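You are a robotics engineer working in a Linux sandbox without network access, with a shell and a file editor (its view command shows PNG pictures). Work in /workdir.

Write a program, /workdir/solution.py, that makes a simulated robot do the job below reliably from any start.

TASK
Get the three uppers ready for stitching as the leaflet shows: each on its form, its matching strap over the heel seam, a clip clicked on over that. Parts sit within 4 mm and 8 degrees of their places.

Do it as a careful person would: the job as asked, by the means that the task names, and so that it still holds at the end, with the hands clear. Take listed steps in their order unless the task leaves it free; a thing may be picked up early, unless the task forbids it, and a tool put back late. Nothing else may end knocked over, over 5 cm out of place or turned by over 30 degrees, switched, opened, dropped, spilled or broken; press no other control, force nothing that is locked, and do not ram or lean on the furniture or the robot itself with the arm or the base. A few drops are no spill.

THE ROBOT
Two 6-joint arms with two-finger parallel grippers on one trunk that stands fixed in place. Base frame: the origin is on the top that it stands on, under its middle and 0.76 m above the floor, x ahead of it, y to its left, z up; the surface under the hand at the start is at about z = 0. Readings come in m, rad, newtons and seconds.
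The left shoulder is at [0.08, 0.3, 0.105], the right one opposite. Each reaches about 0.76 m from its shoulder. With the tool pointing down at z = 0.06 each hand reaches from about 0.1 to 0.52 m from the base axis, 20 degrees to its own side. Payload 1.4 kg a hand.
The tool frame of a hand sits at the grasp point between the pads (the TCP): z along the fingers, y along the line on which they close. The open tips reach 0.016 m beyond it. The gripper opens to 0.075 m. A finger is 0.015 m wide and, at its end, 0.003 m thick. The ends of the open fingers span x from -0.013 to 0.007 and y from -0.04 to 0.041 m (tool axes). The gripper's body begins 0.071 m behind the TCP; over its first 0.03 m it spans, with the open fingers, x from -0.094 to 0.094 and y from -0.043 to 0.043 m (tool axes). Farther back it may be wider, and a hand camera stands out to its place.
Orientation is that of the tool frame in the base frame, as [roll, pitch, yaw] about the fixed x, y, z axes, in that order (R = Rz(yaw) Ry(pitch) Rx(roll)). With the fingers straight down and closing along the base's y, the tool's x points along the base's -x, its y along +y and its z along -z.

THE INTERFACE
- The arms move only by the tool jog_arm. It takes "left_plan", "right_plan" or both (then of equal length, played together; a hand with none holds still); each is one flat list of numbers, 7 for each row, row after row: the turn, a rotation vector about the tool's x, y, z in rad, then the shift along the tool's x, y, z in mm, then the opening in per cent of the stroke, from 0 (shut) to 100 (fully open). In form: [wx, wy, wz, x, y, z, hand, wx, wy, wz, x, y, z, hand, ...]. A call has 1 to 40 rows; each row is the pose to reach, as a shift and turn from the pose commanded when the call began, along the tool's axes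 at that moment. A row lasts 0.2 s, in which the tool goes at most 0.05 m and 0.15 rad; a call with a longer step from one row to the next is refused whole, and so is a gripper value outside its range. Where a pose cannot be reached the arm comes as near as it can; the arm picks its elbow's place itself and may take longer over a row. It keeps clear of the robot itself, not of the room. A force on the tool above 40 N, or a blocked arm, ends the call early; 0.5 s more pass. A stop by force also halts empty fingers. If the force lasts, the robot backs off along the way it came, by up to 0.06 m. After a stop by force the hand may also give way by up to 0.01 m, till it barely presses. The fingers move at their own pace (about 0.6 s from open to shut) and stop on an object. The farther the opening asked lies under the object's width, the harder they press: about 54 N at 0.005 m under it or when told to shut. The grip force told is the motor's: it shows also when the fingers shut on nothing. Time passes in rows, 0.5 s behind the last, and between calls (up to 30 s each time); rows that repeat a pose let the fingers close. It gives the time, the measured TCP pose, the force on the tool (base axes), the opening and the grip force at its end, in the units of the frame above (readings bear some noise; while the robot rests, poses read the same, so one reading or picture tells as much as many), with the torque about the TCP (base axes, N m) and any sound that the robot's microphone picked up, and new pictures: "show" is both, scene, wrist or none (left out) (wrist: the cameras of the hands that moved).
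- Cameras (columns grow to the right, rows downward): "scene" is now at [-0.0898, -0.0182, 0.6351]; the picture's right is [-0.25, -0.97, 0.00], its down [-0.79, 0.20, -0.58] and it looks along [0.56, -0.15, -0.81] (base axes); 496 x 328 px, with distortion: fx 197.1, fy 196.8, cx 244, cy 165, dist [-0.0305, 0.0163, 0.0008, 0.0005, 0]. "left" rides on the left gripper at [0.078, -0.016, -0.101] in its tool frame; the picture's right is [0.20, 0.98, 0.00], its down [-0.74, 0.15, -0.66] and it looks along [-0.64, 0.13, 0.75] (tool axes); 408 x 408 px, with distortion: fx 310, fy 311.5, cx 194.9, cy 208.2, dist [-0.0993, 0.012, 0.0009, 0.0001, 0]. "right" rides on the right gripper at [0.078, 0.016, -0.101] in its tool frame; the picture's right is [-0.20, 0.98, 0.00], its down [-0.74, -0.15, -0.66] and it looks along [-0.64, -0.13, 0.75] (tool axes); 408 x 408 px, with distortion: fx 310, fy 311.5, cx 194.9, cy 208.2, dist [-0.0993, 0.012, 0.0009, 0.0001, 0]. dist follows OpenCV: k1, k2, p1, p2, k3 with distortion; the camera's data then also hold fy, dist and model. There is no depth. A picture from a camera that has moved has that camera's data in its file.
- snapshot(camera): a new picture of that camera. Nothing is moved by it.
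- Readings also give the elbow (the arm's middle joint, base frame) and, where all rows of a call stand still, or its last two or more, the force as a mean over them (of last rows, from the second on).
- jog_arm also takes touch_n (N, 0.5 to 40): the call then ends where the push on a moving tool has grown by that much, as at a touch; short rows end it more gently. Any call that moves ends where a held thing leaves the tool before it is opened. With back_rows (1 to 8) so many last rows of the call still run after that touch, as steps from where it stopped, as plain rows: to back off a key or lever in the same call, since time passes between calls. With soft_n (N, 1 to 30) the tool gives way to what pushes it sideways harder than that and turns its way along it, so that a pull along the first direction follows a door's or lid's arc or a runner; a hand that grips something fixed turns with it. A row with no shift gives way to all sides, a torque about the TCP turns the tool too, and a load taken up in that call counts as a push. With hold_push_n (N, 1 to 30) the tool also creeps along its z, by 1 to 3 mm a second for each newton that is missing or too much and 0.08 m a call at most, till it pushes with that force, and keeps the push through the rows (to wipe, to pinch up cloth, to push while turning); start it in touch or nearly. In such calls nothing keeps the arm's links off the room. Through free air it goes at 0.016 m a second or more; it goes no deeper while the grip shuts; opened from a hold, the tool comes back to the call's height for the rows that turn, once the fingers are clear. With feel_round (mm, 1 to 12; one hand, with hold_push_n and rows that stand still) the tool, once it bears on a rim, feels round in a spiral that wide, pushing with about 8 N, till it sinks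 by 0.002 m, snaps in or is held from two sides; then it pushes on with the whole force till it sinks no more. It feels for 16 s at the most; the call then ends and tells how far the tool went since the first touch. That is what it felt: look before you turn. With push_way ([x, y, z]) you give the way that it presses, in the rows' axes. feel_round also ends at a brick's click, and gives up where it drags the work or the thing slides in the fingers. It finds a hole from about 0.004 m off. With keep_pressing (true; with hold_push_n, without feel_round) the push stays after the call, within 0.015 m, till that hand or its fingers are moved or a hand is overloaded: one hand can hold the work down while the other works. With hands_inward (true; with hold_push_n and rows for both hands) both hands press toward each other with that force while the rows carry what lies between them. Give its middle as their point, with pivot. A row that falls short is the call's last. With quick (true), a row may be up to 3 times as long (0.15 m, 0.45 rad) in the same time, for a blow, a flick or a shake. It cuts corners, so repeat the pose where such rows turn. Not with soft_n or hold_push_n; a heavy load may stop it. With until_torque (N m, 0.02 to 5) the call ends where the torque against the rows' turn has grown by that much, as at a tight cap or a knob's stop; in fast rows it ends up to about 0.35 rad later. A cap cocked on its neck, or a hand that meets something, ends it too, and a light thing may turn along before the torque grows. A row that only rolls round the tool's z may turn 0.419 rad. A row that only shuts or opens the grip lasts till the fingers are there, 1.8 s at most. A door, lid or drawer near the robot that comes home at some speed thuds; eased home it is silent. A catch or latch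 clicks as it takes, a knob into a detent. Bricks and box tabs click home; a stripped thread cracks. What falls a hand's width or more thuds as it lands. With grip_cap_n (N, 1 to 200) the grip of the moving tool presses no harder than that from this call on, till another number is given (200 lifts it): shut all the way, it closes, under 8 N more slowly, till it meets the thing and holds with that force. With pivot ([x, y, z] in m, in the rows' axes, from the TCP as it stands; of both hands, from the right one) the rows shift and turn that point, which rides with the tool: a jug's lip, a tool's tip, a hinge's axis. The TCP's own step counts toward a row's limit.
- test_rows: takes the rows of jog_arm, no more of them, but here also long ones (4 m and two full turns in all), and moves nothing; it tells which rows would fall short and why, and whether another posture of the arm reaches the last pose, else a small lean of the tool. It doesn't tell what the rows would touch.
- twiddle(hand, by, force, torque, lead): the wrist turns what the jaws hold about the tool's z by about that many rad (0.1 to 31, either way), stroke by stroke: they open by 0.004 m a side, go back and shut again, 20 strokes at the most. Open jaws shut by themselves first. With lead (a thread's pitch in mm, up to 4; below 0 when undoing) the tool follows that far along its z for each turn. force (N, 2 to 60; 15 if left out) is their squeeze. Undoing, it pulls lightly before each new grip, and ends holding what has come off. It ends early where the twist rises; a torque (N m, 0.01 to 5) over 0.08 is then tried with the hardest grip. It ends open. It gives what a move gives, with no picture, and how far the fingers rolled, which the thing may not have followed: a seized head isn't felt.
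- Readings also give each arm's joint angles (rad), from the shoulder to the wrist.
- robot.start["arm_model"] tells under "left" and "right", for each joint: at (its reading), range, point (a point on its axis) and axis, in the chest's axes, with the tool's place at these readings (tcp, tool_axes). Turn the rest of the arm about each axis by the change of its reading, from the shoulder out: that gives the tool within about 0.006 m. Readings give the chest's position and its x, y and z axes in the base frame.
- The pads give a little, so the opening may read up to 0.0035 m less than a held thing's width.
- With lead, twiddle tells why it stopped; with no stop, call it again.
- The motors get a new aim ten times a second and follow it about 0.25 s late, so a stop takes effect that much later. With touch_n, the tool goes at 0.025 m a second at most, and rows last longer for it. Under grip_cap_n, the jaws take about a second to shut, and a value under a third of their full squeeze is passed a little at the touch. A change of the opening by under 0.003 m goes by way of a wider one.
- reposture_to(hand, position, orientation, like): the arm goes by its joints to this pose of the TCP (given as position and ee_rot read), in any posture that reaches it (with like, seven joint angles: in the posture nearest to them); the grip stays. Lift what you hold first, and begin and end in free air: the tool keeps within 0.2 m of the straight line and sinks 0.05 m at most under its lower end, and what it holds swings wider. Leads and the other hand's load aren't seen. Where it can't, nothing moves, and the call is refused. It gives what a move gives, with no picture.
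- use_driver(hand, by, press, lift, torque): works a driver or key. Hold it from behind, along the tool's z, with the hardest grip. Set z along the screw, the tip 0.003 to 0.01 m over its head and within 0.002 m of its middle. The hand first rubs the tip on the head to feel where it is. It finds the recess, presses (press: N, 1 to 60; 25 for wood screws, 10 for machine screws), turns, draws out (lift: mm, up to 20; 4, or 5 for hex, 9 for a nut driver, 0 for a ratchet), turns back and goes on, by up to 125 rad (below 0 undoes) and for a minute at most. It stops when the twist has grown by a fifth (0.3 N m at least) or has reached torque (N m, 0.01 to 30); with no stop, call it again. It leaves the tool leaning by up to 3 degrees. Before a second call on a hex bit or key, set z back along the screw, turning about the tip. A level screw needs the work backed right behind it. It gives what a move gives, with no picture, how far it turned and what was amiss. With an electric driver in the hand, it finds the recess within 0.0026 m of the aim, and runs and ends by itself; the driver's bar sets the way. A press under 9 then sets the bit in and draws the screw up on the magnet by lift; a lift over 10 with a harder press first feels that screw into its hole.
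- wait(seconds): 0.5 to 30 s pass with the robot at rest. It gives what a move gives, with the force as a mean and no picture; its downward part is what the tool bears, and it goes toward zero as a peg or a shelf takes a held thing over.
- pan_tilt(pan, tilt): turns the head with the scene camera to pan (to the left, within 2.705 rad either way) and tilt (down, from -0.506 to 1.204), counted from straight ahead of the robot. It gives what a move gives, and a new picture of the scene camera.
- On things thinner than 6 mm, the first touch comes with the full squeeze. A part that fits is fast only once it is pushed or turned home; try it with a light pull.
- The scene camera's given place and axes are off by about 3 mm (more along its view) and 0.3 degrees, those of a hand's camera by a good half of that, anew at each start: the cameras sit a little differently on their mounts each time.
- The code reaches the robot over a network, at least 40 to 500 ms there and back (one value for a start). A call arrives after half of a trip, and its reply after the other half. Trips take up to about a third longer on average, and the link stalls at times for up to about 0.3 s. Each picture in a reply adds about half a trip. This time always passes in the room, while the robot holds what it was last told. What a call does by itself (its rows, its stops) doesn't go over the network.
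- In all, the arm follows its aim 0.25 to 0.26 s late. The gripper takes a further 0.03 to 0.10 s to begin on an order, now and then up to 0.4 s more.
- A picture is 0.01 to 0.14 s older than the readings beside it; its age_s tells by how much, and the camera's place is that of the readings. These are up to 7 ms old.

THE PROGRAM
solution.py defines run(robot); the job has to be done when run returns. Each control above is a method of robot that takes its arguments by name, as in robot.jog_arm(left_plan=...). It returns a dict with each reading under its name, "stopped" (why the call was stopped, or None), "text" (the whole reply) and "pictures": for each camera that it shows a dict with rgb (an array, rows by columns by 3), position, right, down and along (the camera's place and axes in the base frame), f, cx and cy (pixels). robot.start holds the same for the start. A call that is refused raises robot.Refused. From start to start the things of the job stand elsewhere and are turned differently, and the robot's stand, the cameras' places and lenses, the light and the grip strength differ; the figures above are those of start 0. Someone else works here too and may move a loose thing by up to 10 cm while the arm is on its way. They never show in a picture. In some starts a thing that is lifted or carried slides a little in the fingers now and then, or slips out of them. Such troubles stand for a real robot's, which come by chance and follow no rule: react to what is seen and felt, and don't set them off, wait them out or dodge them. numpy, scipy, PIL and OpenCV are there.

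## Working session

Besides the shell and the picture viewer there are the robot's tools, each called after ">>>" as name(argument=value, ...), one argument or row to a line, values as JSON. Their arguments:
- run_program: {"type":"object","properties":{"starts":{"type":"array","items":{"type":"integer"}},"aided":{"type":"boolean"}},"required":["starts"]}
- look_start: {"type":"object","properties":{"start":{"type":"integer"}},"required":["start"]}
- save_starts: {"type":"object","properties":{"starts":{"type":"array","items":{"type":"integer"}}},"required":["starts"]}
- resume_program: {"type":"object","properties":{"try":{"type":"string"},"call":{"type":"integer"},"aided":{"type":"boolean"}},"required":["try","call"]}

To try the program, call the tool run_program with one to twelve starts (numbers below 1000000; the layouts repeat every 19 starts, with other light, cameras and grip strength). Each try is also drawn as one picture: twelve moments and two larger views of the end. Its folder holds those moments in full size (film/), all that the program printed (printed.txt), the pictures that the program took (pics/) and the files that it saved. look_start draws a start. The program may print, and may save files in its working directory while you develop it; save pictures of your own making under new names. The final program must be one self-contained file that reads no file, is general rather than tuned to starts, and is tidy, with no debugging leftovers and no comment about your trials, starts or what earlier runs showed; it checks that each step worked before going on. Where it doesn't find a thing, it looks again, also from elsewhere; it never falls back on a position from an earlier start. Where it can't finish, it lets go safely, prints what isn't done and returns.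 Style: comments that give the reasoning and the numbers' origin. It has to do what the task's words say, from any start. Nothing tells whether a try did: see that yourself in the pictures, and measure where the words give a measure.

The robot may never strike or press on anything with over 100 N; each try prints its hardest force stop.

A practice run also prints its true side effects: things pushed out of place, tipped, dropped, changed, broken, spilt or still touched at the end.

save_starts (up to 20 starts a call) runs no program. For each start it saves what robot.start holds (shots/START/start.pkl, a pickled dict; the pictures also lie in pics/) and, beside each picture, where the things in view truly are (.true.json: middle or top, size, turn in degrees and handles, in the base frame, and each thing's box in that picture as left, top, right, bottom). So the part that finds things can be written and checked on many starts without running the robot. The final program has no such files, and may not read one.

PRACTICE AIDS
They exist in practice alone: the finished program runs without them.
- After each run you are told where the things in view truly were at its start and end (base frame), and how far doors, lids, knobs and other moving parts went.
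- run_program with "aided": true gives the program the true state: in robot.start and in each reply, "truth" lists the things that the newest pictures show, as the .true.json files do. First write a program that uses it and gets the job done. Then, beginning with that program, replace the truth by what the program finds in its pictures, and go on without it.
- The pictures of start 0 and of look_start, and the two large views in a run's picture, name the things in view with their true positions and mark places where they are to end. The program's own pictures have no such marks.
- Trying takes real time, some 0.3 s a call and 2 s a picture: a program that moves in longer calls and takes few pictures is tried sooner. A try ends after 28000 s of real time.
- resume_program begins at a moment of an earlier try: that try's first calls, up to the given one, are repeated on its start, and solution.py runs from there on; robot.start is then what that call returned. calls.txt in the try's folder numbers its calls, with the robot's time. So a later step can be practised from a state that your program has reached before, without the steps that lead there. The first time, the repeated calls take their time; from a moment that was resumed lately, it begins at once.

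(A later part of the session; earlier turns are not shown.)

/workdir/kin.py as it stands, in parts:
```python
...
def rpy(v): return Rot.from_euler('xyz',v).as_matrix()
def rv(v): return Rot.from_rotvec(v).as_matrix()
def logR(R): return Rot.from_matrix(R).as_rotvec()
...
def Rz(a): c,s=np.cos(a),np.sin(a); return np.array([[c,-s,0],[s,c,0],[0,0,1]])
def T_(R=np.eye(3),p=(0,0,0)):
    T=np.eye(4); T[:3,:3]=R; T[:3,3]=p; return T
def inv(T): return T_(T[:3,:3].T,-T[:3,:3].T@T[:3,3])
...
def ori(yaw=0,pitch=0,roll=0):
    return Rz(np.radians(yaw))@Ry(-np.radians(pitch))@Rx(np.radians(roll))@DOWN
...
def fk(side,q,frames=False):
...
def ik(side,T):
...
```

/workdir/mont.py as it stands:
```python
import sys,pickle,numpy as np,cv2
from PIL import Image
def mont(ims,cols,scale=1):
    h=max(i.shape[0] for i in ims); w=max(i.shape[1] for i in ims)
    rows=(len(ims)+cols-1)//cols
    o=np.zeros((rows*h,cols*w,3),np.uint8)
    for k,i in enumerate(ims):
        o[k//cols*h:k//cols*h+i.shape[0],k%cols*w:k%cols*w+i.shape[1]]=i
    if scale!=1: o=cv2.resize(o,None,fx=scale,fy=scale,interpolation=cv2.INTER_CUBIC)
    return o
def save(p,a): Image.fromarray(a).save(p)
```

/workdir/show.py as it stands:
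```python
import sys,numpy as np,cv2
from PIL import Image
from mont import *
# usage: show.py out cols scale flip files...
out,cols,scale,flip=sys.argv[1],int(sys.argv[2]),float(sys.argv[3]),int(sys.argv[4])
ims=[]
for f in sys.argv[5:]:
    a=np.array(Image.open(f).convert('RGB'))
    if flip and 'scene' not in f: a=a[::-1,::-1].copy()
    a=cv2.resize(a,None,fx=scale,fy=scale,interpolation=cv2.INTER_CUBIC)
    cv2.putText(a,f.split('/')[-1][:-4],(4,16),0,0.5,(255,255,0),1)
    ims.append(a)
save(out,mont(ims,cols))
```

```bash
cd /workdir; cat > lib1.py <<'E'
import cv2, time, pickle
CAM={'right':np.array([0.0767,0.0158,-0.1003]),'left':np.array([0.0767,-0.0158,-0.1003])}
class Arm:
    def __init__(s,robot,side):
        s.r=robot; s.side=side; s.last=robot.start
        s.T=s.meas(); s.g=100.*min(1,s.last[side+'_grip_width']/0.075); s.log=[]
    def meas(s):
        return T_(rpy(s.last[s.side+'_ee_rot']),s.last[s.side+'_position'])
    def play(s,Ts,gs,**kw):
        for a in range(0,len(Ts),40):
            I=inv(s.T); plan=[]
            for T,g in zip(Ts[a:a+40],gs[a:a+40]):
                D=I@T; plan+=list(logR(D[:3,:3]))+list(1000*D[:3,3])+[g]
            k=dict(kw)
            if a+40<len(Ts): k.pop('show',None)
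            s.last=s.r.jog_arm(**{s.side+'_plan':[float(x) for x in plan]},**k)
            s.T,s.g=T,g
            if s.last['stopped'] or 'out of reach' in s.last['text']:
                print('STOP',s.last['stopped'],[l for l in s.last['text'].split('\n') if not l.startswith(('left_','right_','chest','head','time'))]); s.T=s.meas(); break
        s.log.append(dict(cmd=s.T.copy(),r=s.last))
        return s.last
    def jpath(s,A,B,step=0.04,rot=0.12):
        qa,qb=ik(s.side,A)[0],ik(s.side,B)[0]
        for n in range(1,200):
            Ts=[fk(s.side,qa+(qb-qa)*k/n) for k in range(n+1)]
            if all(np.linalg.norm(a[:3,3]-b[:3,3])<step and np.linalg.norm(logR(a[:3,:3].T@b[:3,:3]))<rot for a,b in zip(Ts,Ts[1:])): return Ts[1:]
    def lpath(s,A,B,step=0.04,rot=0.12):
        w=logR(A[:3,:3].T@B[:3,:3]); d=B[:3,3]-A[:3,3]
        n=int(max(1,np.ceil(np.linalg.norm(d)/step),np.ceil(np.linalg.norm(w)/rot)))
        return [T_(A[:3,:3]@rv(w*k/n),A[:3,3]+d*k/n) for k in range(1,n+1)]
    def go(s,T=None,g=None,joint=False,step=0.04,hold=0,**kw):
        T=s.T if T is None else T; g=s.g if g is None else g
        Ts=(s.jpath if joint else s.lpath)(s.T,T,step); Ts+=[Ts[-1]]*hold
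        return s.play(Ts,[g]*len(Ts),**kw)
    def over(s,T,z=0.13,**kw):
        A=s.T.copy(); B=T.copy(); A[2,3]=max(A[2,3],z); B[2,3]=max(B[2,3],z)
        Ts=s.jpath(s.T,A)+s.jpath(A,B)+s.jpath(B,T); Ts+=[Ts[-1]]*2
        return s.play(Ts,[s.g]*len(Ts),**kw)
    def err(s):
        M=s.meas(); return np.round((M[:3,3]-s.T[:3,3])*1000,1),np.round(np.degrees(logR(M[:3,:3]@s.T[:3,:3].T)),2)
def viewT(side,target,yaw,pitch,dist,ang=25):
    R=ori(yaw,pitch); a=np.radians(ang); s=1 if side=='right' else -1
    d=np.array([-np.sin(a),-0.08*s,np.cos(a)])
    return T_(R,np.array(target)-R@(CAM[side]+dist*d))
def thing(r,name,k=0):
    return [t for t in r['truth'] if t['name']==name][k]
E
cat > ex2.py <<'E'
def views():
    V=[]
    H=(0.228,-0.579,0.04)
    for tgt,yaws,pitches,dists in [(H,range(-150,61,30),(0,25,45),(0.19,)),((0.389,-0.581,0.03),range(-150,61,35),(0,35),(0.25,)),
        ((0.33,-0.23,0.02),range(-90,91,30),(0,25),(0.3,)),((0.25,-0.12,0.02),(-60,0,60,110),(0,30),(0.2,)),((0.25,-0.34,0.02),(-100,-50,0,60),(0,30),(0.2,)),((0.32,0.0,0.03),(0,45,90,130),(10,35),(0.25,))]:
        for y in yaws:
            for p in pitches:
                for d in dists:
                    for dp,dd in [(0,0),(5,0),(10,0),(0,0.02),(10,0.02),(0,0.04),(0,0.06)]:
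                        T=viewT('right',tgt,y,p+dp,d+dd)
                        cam=T[:3,3]+T[:3,:3]@CAM['right']
                        if ik('right',T)[1]>0.03 and T[2,3]>0.105 and cam[2]>0.13: V.append(T); break
    return V
def run(robot):
    R=Arm(robot,'right'); L=Arm(robot,'left')
    for T in views():
        R.over(T,z=0.14,show='wrist'); print(R.err())
    pickle.dump(R.log,open('log.pkl','wb'))
E
cat kin.py lib1.py ex2.py > solution.py; python3 -c "
from solution import *
V=views(); print(len(V))
class X: start=pickle.load(open('shots/0/start.pkl','rb'))
a=Arm(X,'right'); T0=a.T
for T in V:
    A=T0.copy(); B=T.copy(); A[2,3]=max(A[2,3],.14); B[2,3]=max(B[2,3],.14)
    P=a.jpath(A,B)
    print(np.round(T[:3,3],3),np.round(ik('right',T)[0],2),round(ik('right',B)[1],2),round(min(p[2,3] for p in P),3)); T0=T
import glob
for s in range(19):
    r=pickle.load(open(f'shots/{s}/start.pkl','rb'))
    for side in ['right']:
        p=r['pictures'][side]; M=T_(rpy(r[side+'_ee_rot']),r[side+'_position']); C=T_(np.c_[p['right'],p['down'],p['along']],p['position']); X=inv(M)@C; print(np.round(X[:3,3],4),np.round(X[:3,2],3),np.round(X[:3,0],3),p['f'],p['fy'],p['cx'],p['cy'],p['dist'])
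"
```

```text
50
[ 0.231 -0.577  0.112] [-1.15  0.21  1.65  1.29 -0.    1.47] 0.14 0.14
[ 0.271 -0.555  0.116] [-0.79  0.28  1.52  1.45  0.42  1.85] -0.01 0.136
[ 0.229 -0.576  0.112] [-1.13  0.29  1.55  1.31 -0.    0.96] 0.12 0.137
[ 0.253 -0.537  0.116] [-0.79  0.06  1.79  1.17  0.42  1.28] 0.27 0.138
[ 0.227 -0.575  0.112] [-1.09  0.34  1.48  1.32 -0.    0.48] 0.1 0.139
[ 0.229 -0.53   0.116] [-0.87 -0.13  1.99  0.94  0.28  0.65] 0.5 0.14
[ 0.226 -0.576  0.112] [-1.03  0.36  1.45  1.33 -0.    0.01] 0.09 0.14
[ 0.204 -0.536  0.116] [-1.02 -0.22  2.07  0.85  0.01  0.03] 0.59 0.14
[ 0.225 -0.578  0.112] [-0.98  0.35  1.47  1.33 -0.   -0.45] 0.1 0.14
[ 0.186 -0.554  0.116] [-1.17 -0.15  2.    0.93 -0.26 -0.6 ] 0.51 0.14
[ 0.224 -0.58   0.112] [-0.93  0.29  1.54  1.31 -0.   -0.93] 0.11 0.14
[ 0.179 -0.578  0.116] [-1.26  0.04  1.81  1.15 -0.41 -1.23] 0.29 0.138
[ 0.225 -0.581  0.112] [-0.91  0.22  1.63  1.29 -0.   -1.43] 0.14 0.137
[ 0.185 -0.603  0.116] [-1.27  0.26  1.55  1.43 -0.42 -1.82] 0.01 0.136
[ 0.227 -0.582  0.112] [-0.91  0.14  1.73  1.27 -0.   -1.96] 0.1 0.136
[ 0.384 -0.531  0.149] [-0.64  0.53  1.03  1.45  0.12  0.75] 0.09 0.142
[ 0.376 -0.486  0.117] [-0.39  0.13  1.76  0.89  0.5   0.91] 0.55 0.14
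[ 0.356 -0.542  0.149] [-0.69  0.46  1.14  1.37  0.02  0.09] 0.17 0.141
[ 0.324 -0.51   0.117] [-0.65 -0.13  2.05  0.61  0.08  0.11] 0.83 0.14
[ 0.34  -0.568  0.149] [-0.74  0.48  1.11  1.4  -0.09 -0.56] 0.13 0.145
[ 0.295 -0.56   0.117] [-0.96  0.01  1.9   0.77 -0.42 -0.68] 0.67 0.14
[ 0.3   -0.618  0.117] [-1.07  0.45  1.32  1.33 -0.61 -1.5 ] 0.11 0.14
[ 0.266 -0.183  0.18 ] [ 0.47 -0.11  1.69  1.47  0.15  0.98] 0.07 0.143
[ 0.232 -0.164  0.154] [ 0.8  -0.26  1.92  1.37  0.42  1.3 ] 0.17 0.154
[ 0.265 -0.222  0.187] [ 0.32 -0.09  1.65  1.5   0.03  0.32] 0.04 0.159
[ 0.212 -0.222  0.154] [ 0.57 -0.58  2.12  1.23  0.23  0.53] 0.31 0.154
[ 0.27  -0.255  0.187] [ 0.25 -0.11  1.67  1.5  -0.02 -0.28] 0.04 0.162
[ 0.224 -0.282  0.154] [ 0.02 -0.62  2.14  1.23 -0.2  -0.46] 0.31 0.154
[ 0.283 -0.294  0.18 ] [ 0.08 -0.16  1.73  1.47 -0.14 -0.96] 0.07 0.162
[ 0.264 -0.328  0.154] [-0.28 -0.31  1.96  1.38 -0.42 -1.3 ] 0.15 0.154
[ 0.243 -0.105  0.119] [ 0.65 -0.05  1.9   1.29 -0.    1.7 ] 0.16 0.14
[ 0.234 -0.118  0.119] [ 0.7   0.04  1.8   1.29 -0.    0.7 ] 0.16 0.14
[ 0.17  -0.117  0.109] [ 1.23 -0.35  2.18  1.12  0.49  1.18] 0.29 0.139
[ 0.24  -0.133  0.119] [ 0.79  0.06  1.79  1.29 -0.   -0.26] 0.16 0.14
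[ 0.207 -0.188  0.109] [ 0.53 -0.65  2.36  0.97 -0.25 -0.46] 0.46 0.14
[ 0.254 -0.136  0.119] [ 0.85  0.    1.85  1.29 -0.   -1.07] 0.16 0.14
[ 0.274 -0.196  0.109] [ 0.26 -0.11  2.    1.31 -0.52 -1.67] 0.1 0.135
[ 0.255 -0.324  0.119] [-0.35 -0.28  2.09  1.33 -0.    1.4 ] 0.12 0.139
[ 0.241 -0.326  0.119] [-0.28 -0.21  2.03  1.31 -0.    0.59] 0.14 0.14
[ 0.201 -0.277  0.109] [ 0.48 -0.62  2.32  1.32  0.51  1.32] 0.11 0.139
[ 0.234 -0.338  0.119] [-0.17 -0.19  2.02  1.31 -0.   -0.17] 0.14 0.14
[ 0.17  -0.337  0.109] [-0.51 -0.96  2.43  1.21 -0.25 -0.45] 0.24 0.14
[ 0.24  -0.353  0.119] [-0.07 -0.27  2.08  1.33 -0.   -1.12] 0.12 0.14
[ 0.207 -0.408  0.109] [-0.87 -0.25  2.11  1.47 -0.49 -1.96] -0.06 0.135
[0.27  0.004 0.149] [0.94 0.4  1.23 1.41 0.14 0.93] 0.13 0.142
[0.224 0.004 0.117] [1.24 0.13 1.75 1.04 0.57 1.17] 0.4 0.14
[ 0.281 -0.033  0.149] [0.88 0.3  1.36 1.3  0.02 0.09] 0.23 0.139
[ 0.249 -0.065  0.117] [ 0.92 -0.27  2.16  0.64  0.08  0.11] 0.8 0.14
[ 0.316 -0.05   0.149] [ 0.8   0.35  1.3   1.37 -0.12 -0.76] 0.17 0.144
[ 0.316 -0.096  0.117] [ 0.51 -0.01  1.9   0.92 -0.52 -0.97] 0.53 0.14
[ 0.0764  0.0158 -0.1005] [-0.641 -0.134  0.756] [-0.202  0.979  0.002] 310.0 311.5 194.9 208.2 [-0.0993  0.012   0.0009  0.0001  0.    ]
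[ 0.0764  0.0169 -0.1009] [-0.642 -0.134  0.755] [-0.205  0.979 -0.001] 310.0 311.5 194.9 208.2 [-0.0993  0.012   0.0009  0.0001  0.    ]
[ 0.0765  0.0156 -0.1008] [-0.643 -0.132  0.754] [-0.201  0.98   0.   ] 310.0 311.5 194.9 208.2 [-0.0993  0.012   0.0009  0.0001  0.    ]
[ 0.078   0.0174 -0.1005] [-0.643 -0.134  0.754] [-0.205  0.979 -0.001] 310.0 311.5 194.9 208.2 [-0.0993  0.012   0.0009  0.0001  0.    ]
[ 0.0782  0.015  -0.1006] [-0.643 -0.133  0.754] [-0.203  0.979 -0.   ] 310.0 311.5 194.9 208.2 [-0.0993  0.012   0.0009  0.0001  0.    ]
[ 0.0776  0.015  -0.1006] [-0.642 -0.133  0.755] [-0.203  0.979  0.   ] 310.0 311.5 194.9 208.2 [-0.0993  0.012   0.0009  0.0001  0.    ]
[ 0.0786  0.0158 -0.1006] [-0.645 -0.133  0.753] [-0.201  0.98   0.   ] 310.0 311.5 194.9 208.2 [-0.0993  0.012   0.0009  0.0001  0.    ]
[ 0.0792  0.0155 -0.1005] [-0.644 -0.133  0.754] [-0.203  0.979 -0.   ] 310.0 311.5 194.9 208.2 [-0.0993  0.012   0.0009  0.0001  0.    ]
[ 0.078   0.0146 -0.1005] [-0.643 -0.132  0.755] [-0.202  0.979 -0.001] 310.0 311.5 194.9 208.2 [-0.0993  0.012   0.0009  0.0001  0.    ]
[ 0.0777  0.0168 -0.1009] [-0.643 -0.133  0.754] [-0.202  0.979  0.001] 310.0 311.5 194.9 208.2 [-0.0993  0.012   0.0009  0.0001  0.    ]
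[ 0.0781  0.0148 -0.1007] [-0.643 -0.133  0.754] [-0.204  0.979 -0.002] 310.0 311.5 194.9 208.2 [-0.0993  0.012   0.0009  0.0001  0.    ]
[ 0.0773  0.0147 -0.1006] [-0.642 -0.132  0.755] [-0.203  0.979 -0.001] 310.0 311.5 194.9 208.2 [-0.0993  0.012   0.0009  0.0001  0.    ]
[ 0.0788  0.0168 -0.1006] [-0.643 -0.132  0.754] [-0.203  0.979 -0.001] 310.0 311.5 194.9 208.2 [-0.0993  0.012   0.0009  0.0001  0.    ]
[ 0.0768  0.0165 -0.1006] [-0.644 -0.132  0.754] [-0.2    0.98   0.001] 310.0 311.5 194.9 208.2 [-0.0993  0.012   0.0009  0.0001  0.    ]
[ 0.0767  0.0163 -0.1005] [-0.643 -0.134  0.754] [-0.204  0.979 -0.   ] 310.0 311.5 194.9 208.2 [-0.0993  0.012   0.0009  0.0001  0.    ]
[ 0.0765  0.0159 -0.1006] [-0.643 -0.134  0.754] [-0.202  0.979  0.001] 310.0 311.5 194.9 208.2 [-0.0993  0.012   0.0009  0.0001  0.    ]
[ 0.0785  0.0149 -0.1009] [-0.642 -0.135  0.755] [-0.205  0.979  0.   ] 310.0 311.5 194.9 208.2 [-0.0993  0.012   0.0009  0.0001  0.    ]
[ 0.0787  0.0158 -0.1005] [-0.642 -0.132  0.755] [-0.202  0.979 -0.001] 310.0 311.5 194.9 208.2 [-0.0993  0.012   0.0009  0.0001  0.    ]
[ 0.0781  0.0154 -0.1009] [-0.643 -0.132  0.754] [-0.203  0.979 -0.002] 310.0 311.5 194.9 208.2 [-0.0993  0.012   0.0009  0.0001  0.    ]
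```

```bash
cd /workdir; sed -i "s/if ik('right',T)\[1\]>0.03 and/if ik('right',T)[1]>0.03 and ik('right',T_(T[:3,:3],(T[0,3],T[1,3],max(0.14,T[2,3]))))[1]>0.02 and/" ex2.py; cat kin.py lib1.py ex2.py > solution.py; python3 -c "
from mont import *
ims=[pickle.load(open(f'shots/{s}/start.pkl','rb'))['pictures']['right']['rgb'] for s in range(12)]
save('v/a.png',mont([np.concatenate([i[160:210,85:135],i[130:180,260:310]],1) for i in ims],3,5))
"
```

```text
(no output)
```

>>> run_program(
  starts=[0],
  aided=true,
)

```text
start 0: the program ran to its end; ended at 138 s after 47 calls; force stops 0; side effects: none; picture: runs/004_start0/film.png
truly, at the start (base frame, m): red moulded upper middle [0.389, -0.581, 0.027], turned -158.0 degrees; red folded strap middle [0.25, -0.627, 0.043], turned -94.0 degrees; black moulded upper middle [0.319, 0.006, 0.028], turned -88.0 degrees; black folded strap middle [0.257, -0.534, 0.043], turned -94.0 degrees; blue moulded upper middle [0.364, 0.168, 0.029], turned -85.0 degrees; blue folded strap middle [0.253, -0.581, 0.043], turned -94.0 degrees; binding clip middle [0.207, -0.53, 0.04], turned -94.0 degrees; binding clip middle [0.204, -0.577, 0.04], turned -94.0 degrees; binding clip middle [0.2, -0.624, 0.04], turned -94.0 degrees; gel heel pad middle [0.375, 0.47, 0.018], turned -90.0 degrees; leaflet middle [0.598, -0.216, 0.135], turned -88.0 degrees; white bow middle [0.45, 0.475, 0.005], turned -82.0 degrees; parts rest middle [0.3, 0.512, 0.008], turned -90.0 degrees; right insole middle [0.295, 0.55, 0.017], turned -90.0 degrees; strap holder middle [0.228, -0.579, 0.032], turned -94.0 degrees; right cup sole middle [0.3, 0.647, 0.007], turned -88.0 degrees
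truly, at the end (base frame, m): red moulded upper middle [0.389, -0.581, 0.027], turned -158.0 degrees; black moulded upper middle [0.319, 0.006, 0.028], turned -88.0 degrees; blue moulded upper middle [0.364, 0.168, 0.029], turned -85.0 degrees; gel heel pad middle [0.375, 0.47, 0.018], turned -90.0 degrees; forefoot cushion middle [0.313, 0.47, 0.017], turned -90.0 degrees; white bow middle [0.45, 0.475, 0.005], turned -82.0 degrees; steel shank middle [0.24, 0.47, 0.017], turned -90.0 degrees; parts rest middle [0.3, 0.512, 0.008], turned -90.0 degrees; right insole middle [0.295, 0.55, 0.017], turned -90.0 degrees; leaflet middle [0.598, -0.216, 0.135], turned -88.0 degrees; low heel middle [0.458, 0.647, 0.007], turned -86.0 degrees; right cup sole middle [0.3, 0.647, 0.007], turned -88.0 degrees
)
(array([-1.3, -1.4,  3.5]), array([-0.53, -0.16, -0.23]))
(array([ 0.5, -0.6, -1. ]), array([ 0.08,  0.51, -0.09]))
(array([0.6, 1.4, 2.3]), array([-0.26, -0.51, -0.38]))
(array([0.3, 0.7, 1.3]), array([ 0.19,  0.59, -0.23]))
(array([ 1.2, -1.1,  1.7]), array([-0.07, -0.3 , -0.52]))
(array([ 1.3, -0.8,  0.9]), array([ 0.  ,  0.24, -0.32]))
(array([-0.7, -0.5, -0.9]), array([ 0.11, -0.42,  0.4 ]))
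(array([ 0.9, -0.5, -1.3]), array([ 0.43,  0.49, -0.07]))
(array([ 0.3,  0.8, -0.2]), array([-0.61, -0.08, -0.14]))
(array([-1. , -0.5, -0.7]), array([-0.04,  0.19,  0.21]))
(array([ 0. , -0.3,  0.5]), array([-0.32,  0.03,  0.06]))
(array([ 0.3, -2.2,  0.3]), array([0.35, 0.45, 0.01]))
(array([-0.8,  0.2,  3.7]), array([-0.47,  0.15, -0.18]))
(array([-0.3, -0.5,  0.1]), array([ 0.42, -0.01,  0.18]))
(array([ 0.5, -0.8, -0.3]), array([0.13, 0.61, 0.32]))
(array([-1.2, -0.3, -0.9]), array([-0.21, -0.27, -0.11]))
(array([-2.1, -0.6,  1. ]), array([-0.19,  0.48, -0.18]))
(array([-1.6,  1.3, -2.1]), array([-0.28, -0.27, -0.03]))
(array([1.1, 0.7, 1.2]), array([-0.17,  0.12,  0.08]))
(array([-1.1, -0.3, -1. ]), array([ 0.39, -0.19, -0.49]))
(array([0.1, 0.3, 0.2]), array([-0.19,  0.51, -0.22]))
(array([-1.5, -0.8,  2.6]), array([0.16, 0.07, 0.26]))
(array([-0.4,  0.1,  3.5]), array([ 0.21, -0.  , -0.49]))
(array([ 1.5, -1. , -0.7]), array([-0.28,  0.61,  0.28]))
(array([-0.7,  1.8,  0.9]), array([-0.2 , -0.12,  0.14]))
(array([ 1.3, -0.7, -1.3]), array([-0.27,  0.06, -0.08]))
(array([-0.6, -2. ,  2.2]), array([ 0.52,  0.09, -0.3 ]))
(array([-0.9, -0.8,  0.5]), array([-0.49, -0.09,  0.26]))
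(array([0. , 1. , 1.4]), array([0.24, 0.05, 0.39]))
(array([ 0.2, -1.3,  1.4]), array([ 0.15,  0.  , -0.28]))
(array([-0.8,  2.9,  2.9]), array([ 0.41,  0.45, -0.16]))
(array([-0.5, -0.6,  2.9]), array([-0.44,  0.  , -0.03]))
STOP None ["right hand out of reach, approached as far as the arm can: row 7 (row 7: the arm would meet the robot's body; short by 0.025 m and 0.0 rad)", "right joints allow a turn about the tool's z of: [0.0, -1.222]"]
(array([0., 0., 0.]), array([0., 0., 0.]))
(array([-1. , -0.4,  1.6]), array([ 0.01, -0.44, -0.21]))
(array([-2.2, -0.8, -0.7]), array([-0.09, -0.2 ,  0.3 ]))
(array([ 0. , -0.5, -0.5]), array([-0.5 ,  0.28,  0.03]))
(array([-0.2,  0.6, -0.6]), array([ 0.28, -0.57, -0.14]))
(array([ 0.3, -1.6, -0. ]), array([-0.26, -0.11, -0.06]))
(array([ 0.1, -0.9, -0.7]), array([-0.09, -0.6 , -0.12]))
(array([-1.3, -0.2, -2.1]), array([-0.68, -0.07, -0.18]))
```

View /workdir/v/a.png

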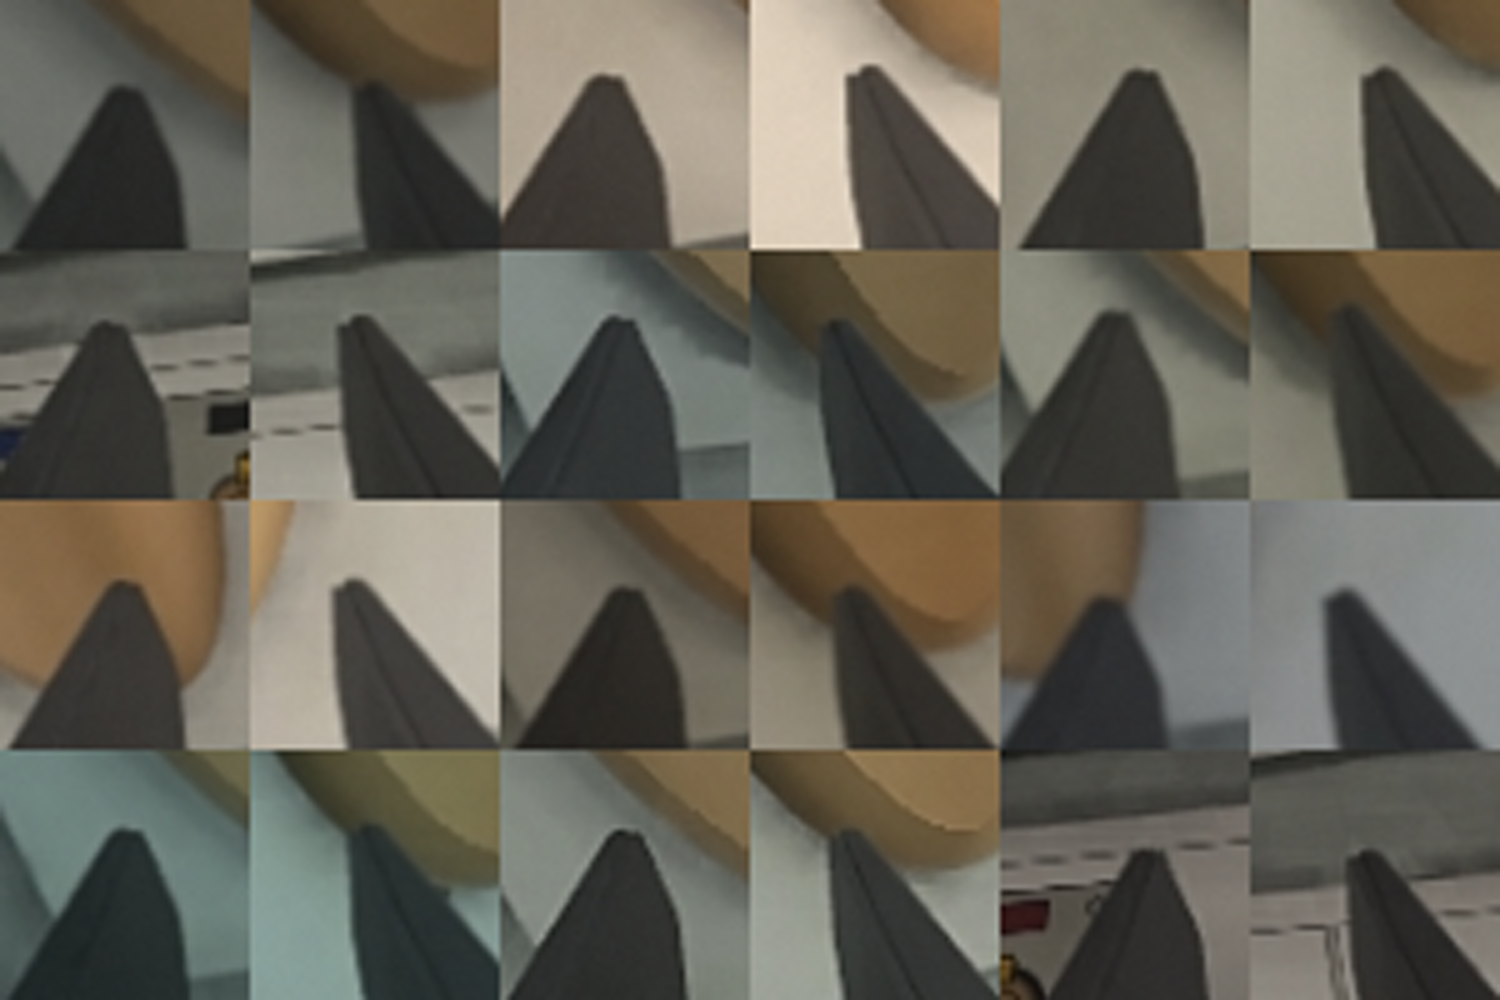

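```bash
cd /workdir; ls runs/004_start0/pics/*right.png | sed 's/.*\///;s/_right.png//' | tr '\n' ' '; F=($(ls runs/004_start0/pics/*right.png)); python3 show.py v/a.png 4 1 1 ${F[@]:1:12}; python3 show.py v/b.png 5 0.8 1 ${F[@]:13:20}; python3 show.py v/c.png 5 0.8 1 ${F[@]:33:15}
```

```text
000 001 003 004 005 007 008 009 011 012 013 015 016 017 019 021 022 023 025 026 027 029 030 032 033 034 036 037 038 040 042 043 045 046 048 049 051 053 054 055 057 058 059 061 062 063 065 066 
```

View /workdir/v/a.png

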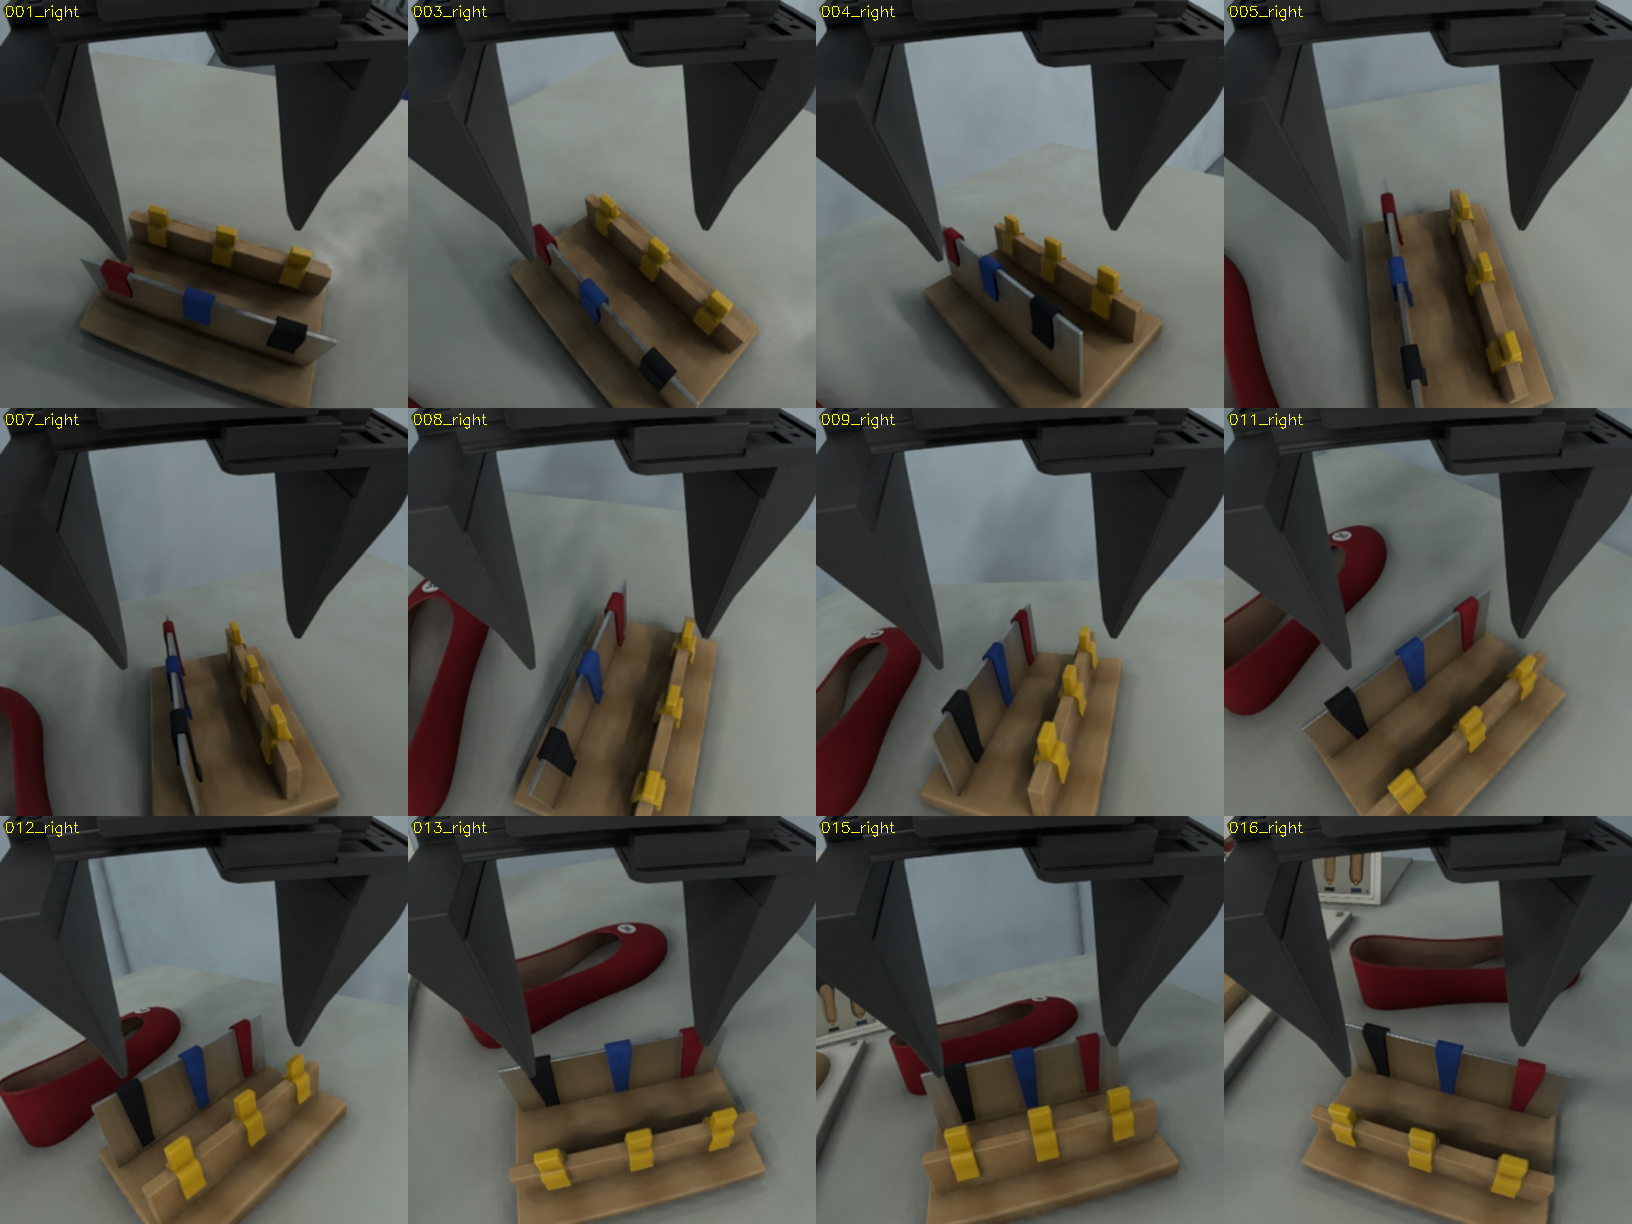

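View /workdir/v/b.png

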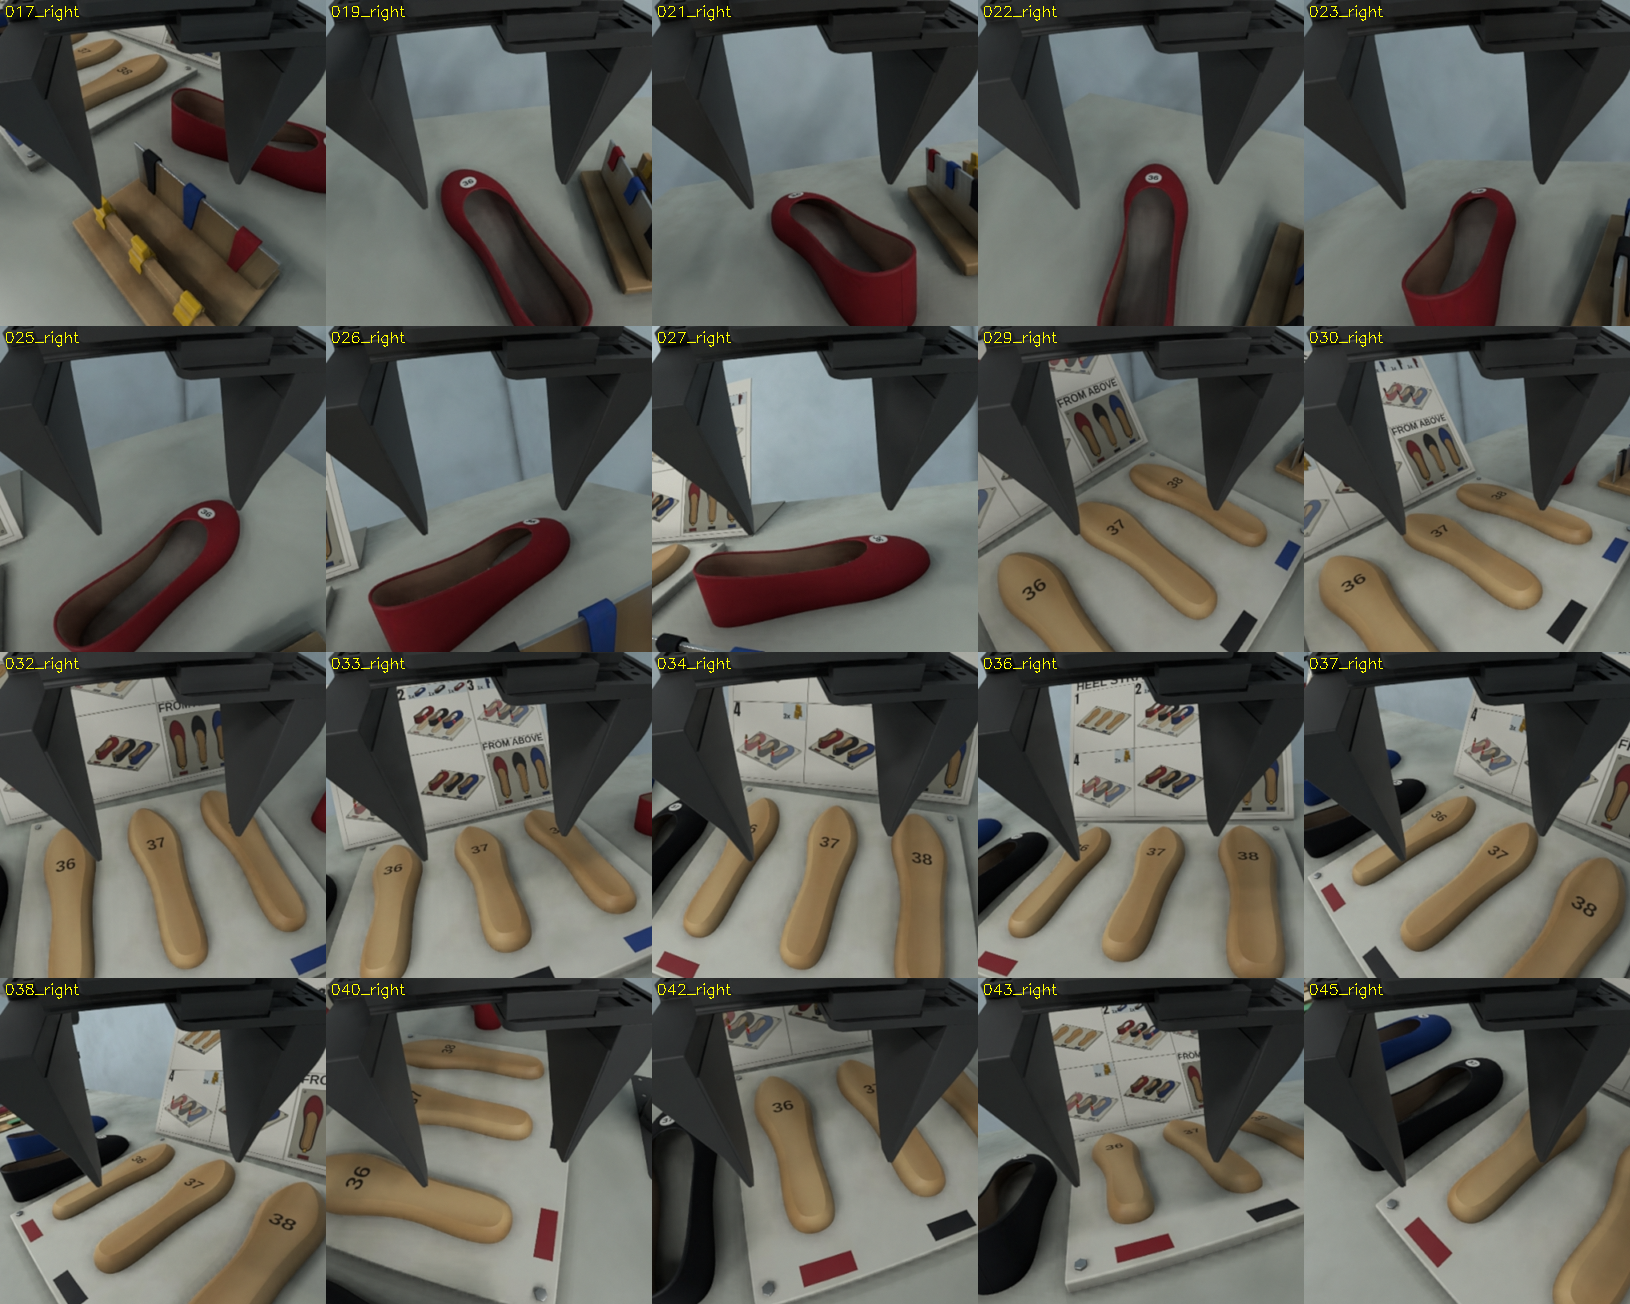

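View /workdir/v/c.png

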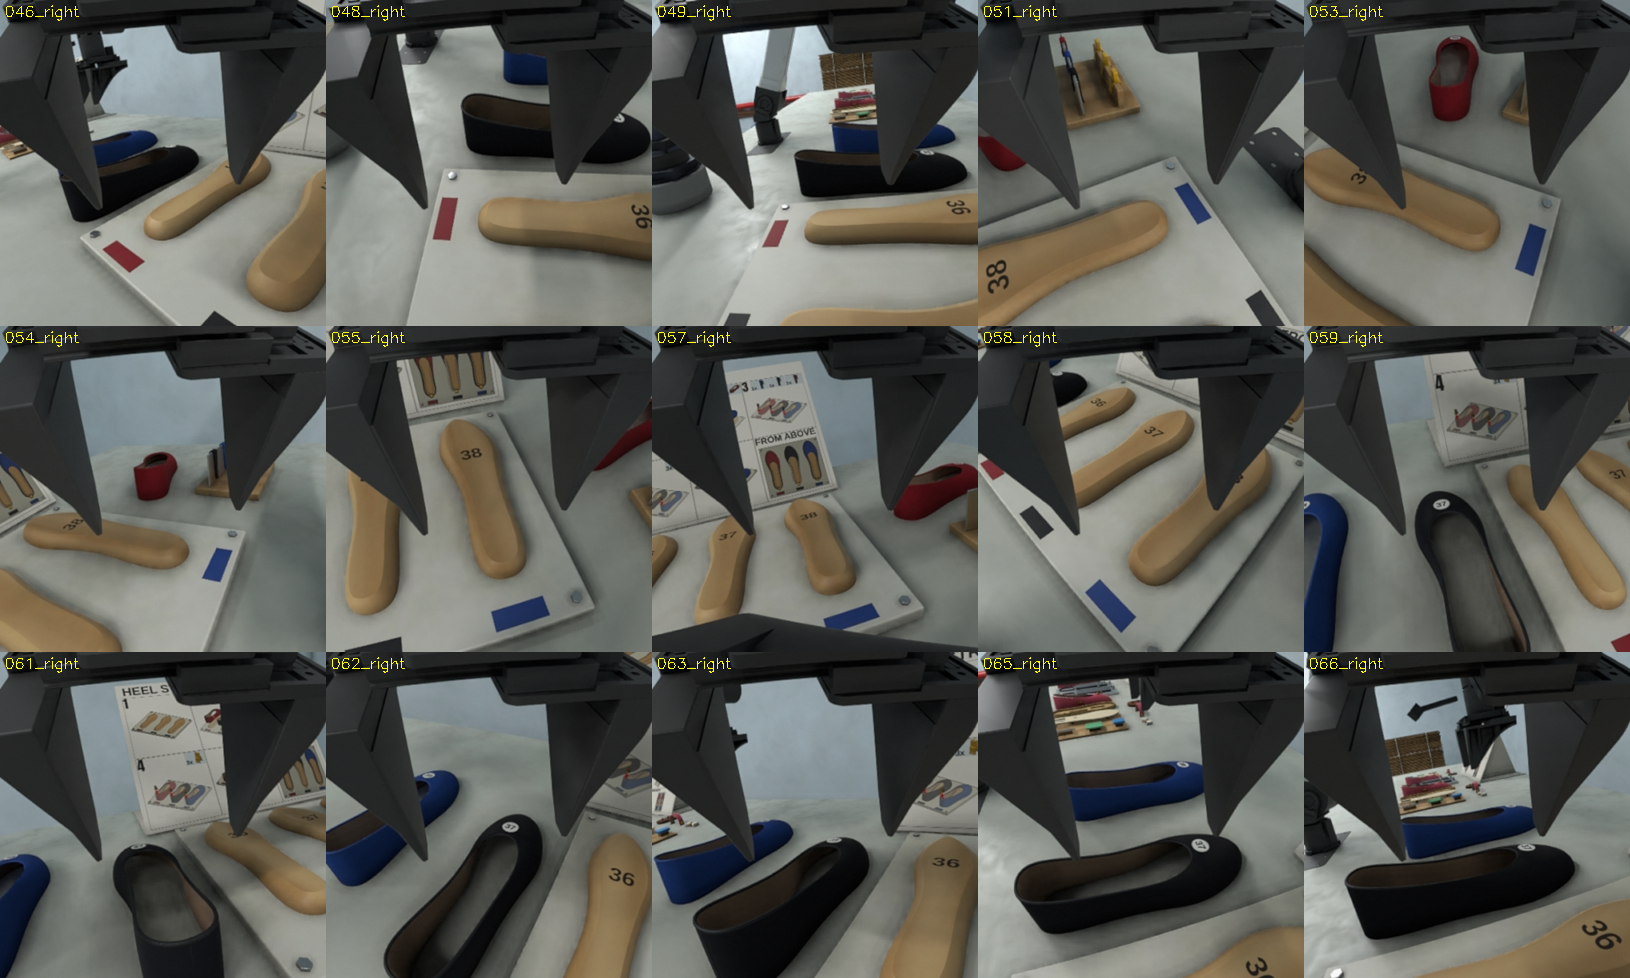

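```bash
cd /workdir; cat > dev.py <<'E'
import numpy as np,cv2,pickle,json
from kin import *
from mont import *
np.set_printoptions(precision=4,suppress=True,linewidth=170)
def camT(p): 
    R=np.c_[p['right'],p['down'],p['along']]; u,_,v=np.linalg.svd(R); return T_(u@v,p['position'])
def proj(p,Xc):
    x=Xc[...,0]/Xc[...,2]; y=Xc[...,1]/Xc[...,2]; k1,k2,p1,p2,_=p['dist']; r=x*x+y*y; f=1+k1*r+k2*r*r
    return np.stack([p['f']*(x*f+2*p1*x*y+p2*(r+2*x*x))+p['cx'],p['fy']*(y*f+p1*(r+2*y*y)+2*p2*x*y)+p['cy']],-1)
def app(T,X): return np.asarray(X)@T[:3,:3].T+T[:3,3]
def boxe(c,s):
    P=np.array([[x,y,z] for x in(-.5,.5) for y in(-.5,.5) for z in(-.5,.5)])*s+c
    return [(P[i],P[j]) for i in range(8) for j in range(i) if bin(i^j).count('1')==1]
def up(a,k): return cv2.resize(a,None,fx=k,fy=k,interpolation=cv2.INTER_CUBIC)
def line(im,uv,k,col=(0,255,0)):
    cv2.polylines(im,[np.round(((uv+.5)*k-.5)*16).astype(np.int32)],False,col,1,cv2.LINE_AA,4)
def dots(im,uv,k,col=(0,255,0),r=1):
    for u in uv: cv2.circle(im,tuple(np.round(((u+.5)*k-.5)*16).astype(int)),int(r*16),col,-1,cv2.LINE_AA,4)
E
python3 -c "
from dev import *
log=pickle.load(open('runs/004_start0/log.pkl','rb'))
ims=[]
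for i in [0,2,4,6,9,11,12,15,19]:
    r=log[i]['r']; p=r['pictures']['right']; im=up(p['rgb'],1.3); C=inv(camT(p))
    for t in r['truth']:
        if t['name'] in('strap holder','red moulded upper','binding clip') or 'strap' in t['name']:
            O=T_(Rz(np.radians(t['yaw'])),t['centre'])
            for a,b in boxe(0,np.array(t['size'])):
                X=app(C@O,np.linspace(a,b,10))
                if X[:,2].min()>0.05: line(im,proj(p,X),1.3)
    ims.append(im[::-1,::-1])
save('v/a.png',mont(ims,3))
print([t for t in log[0]['r']['truth'] if 'box' in t])
"
```

```text
[]
```

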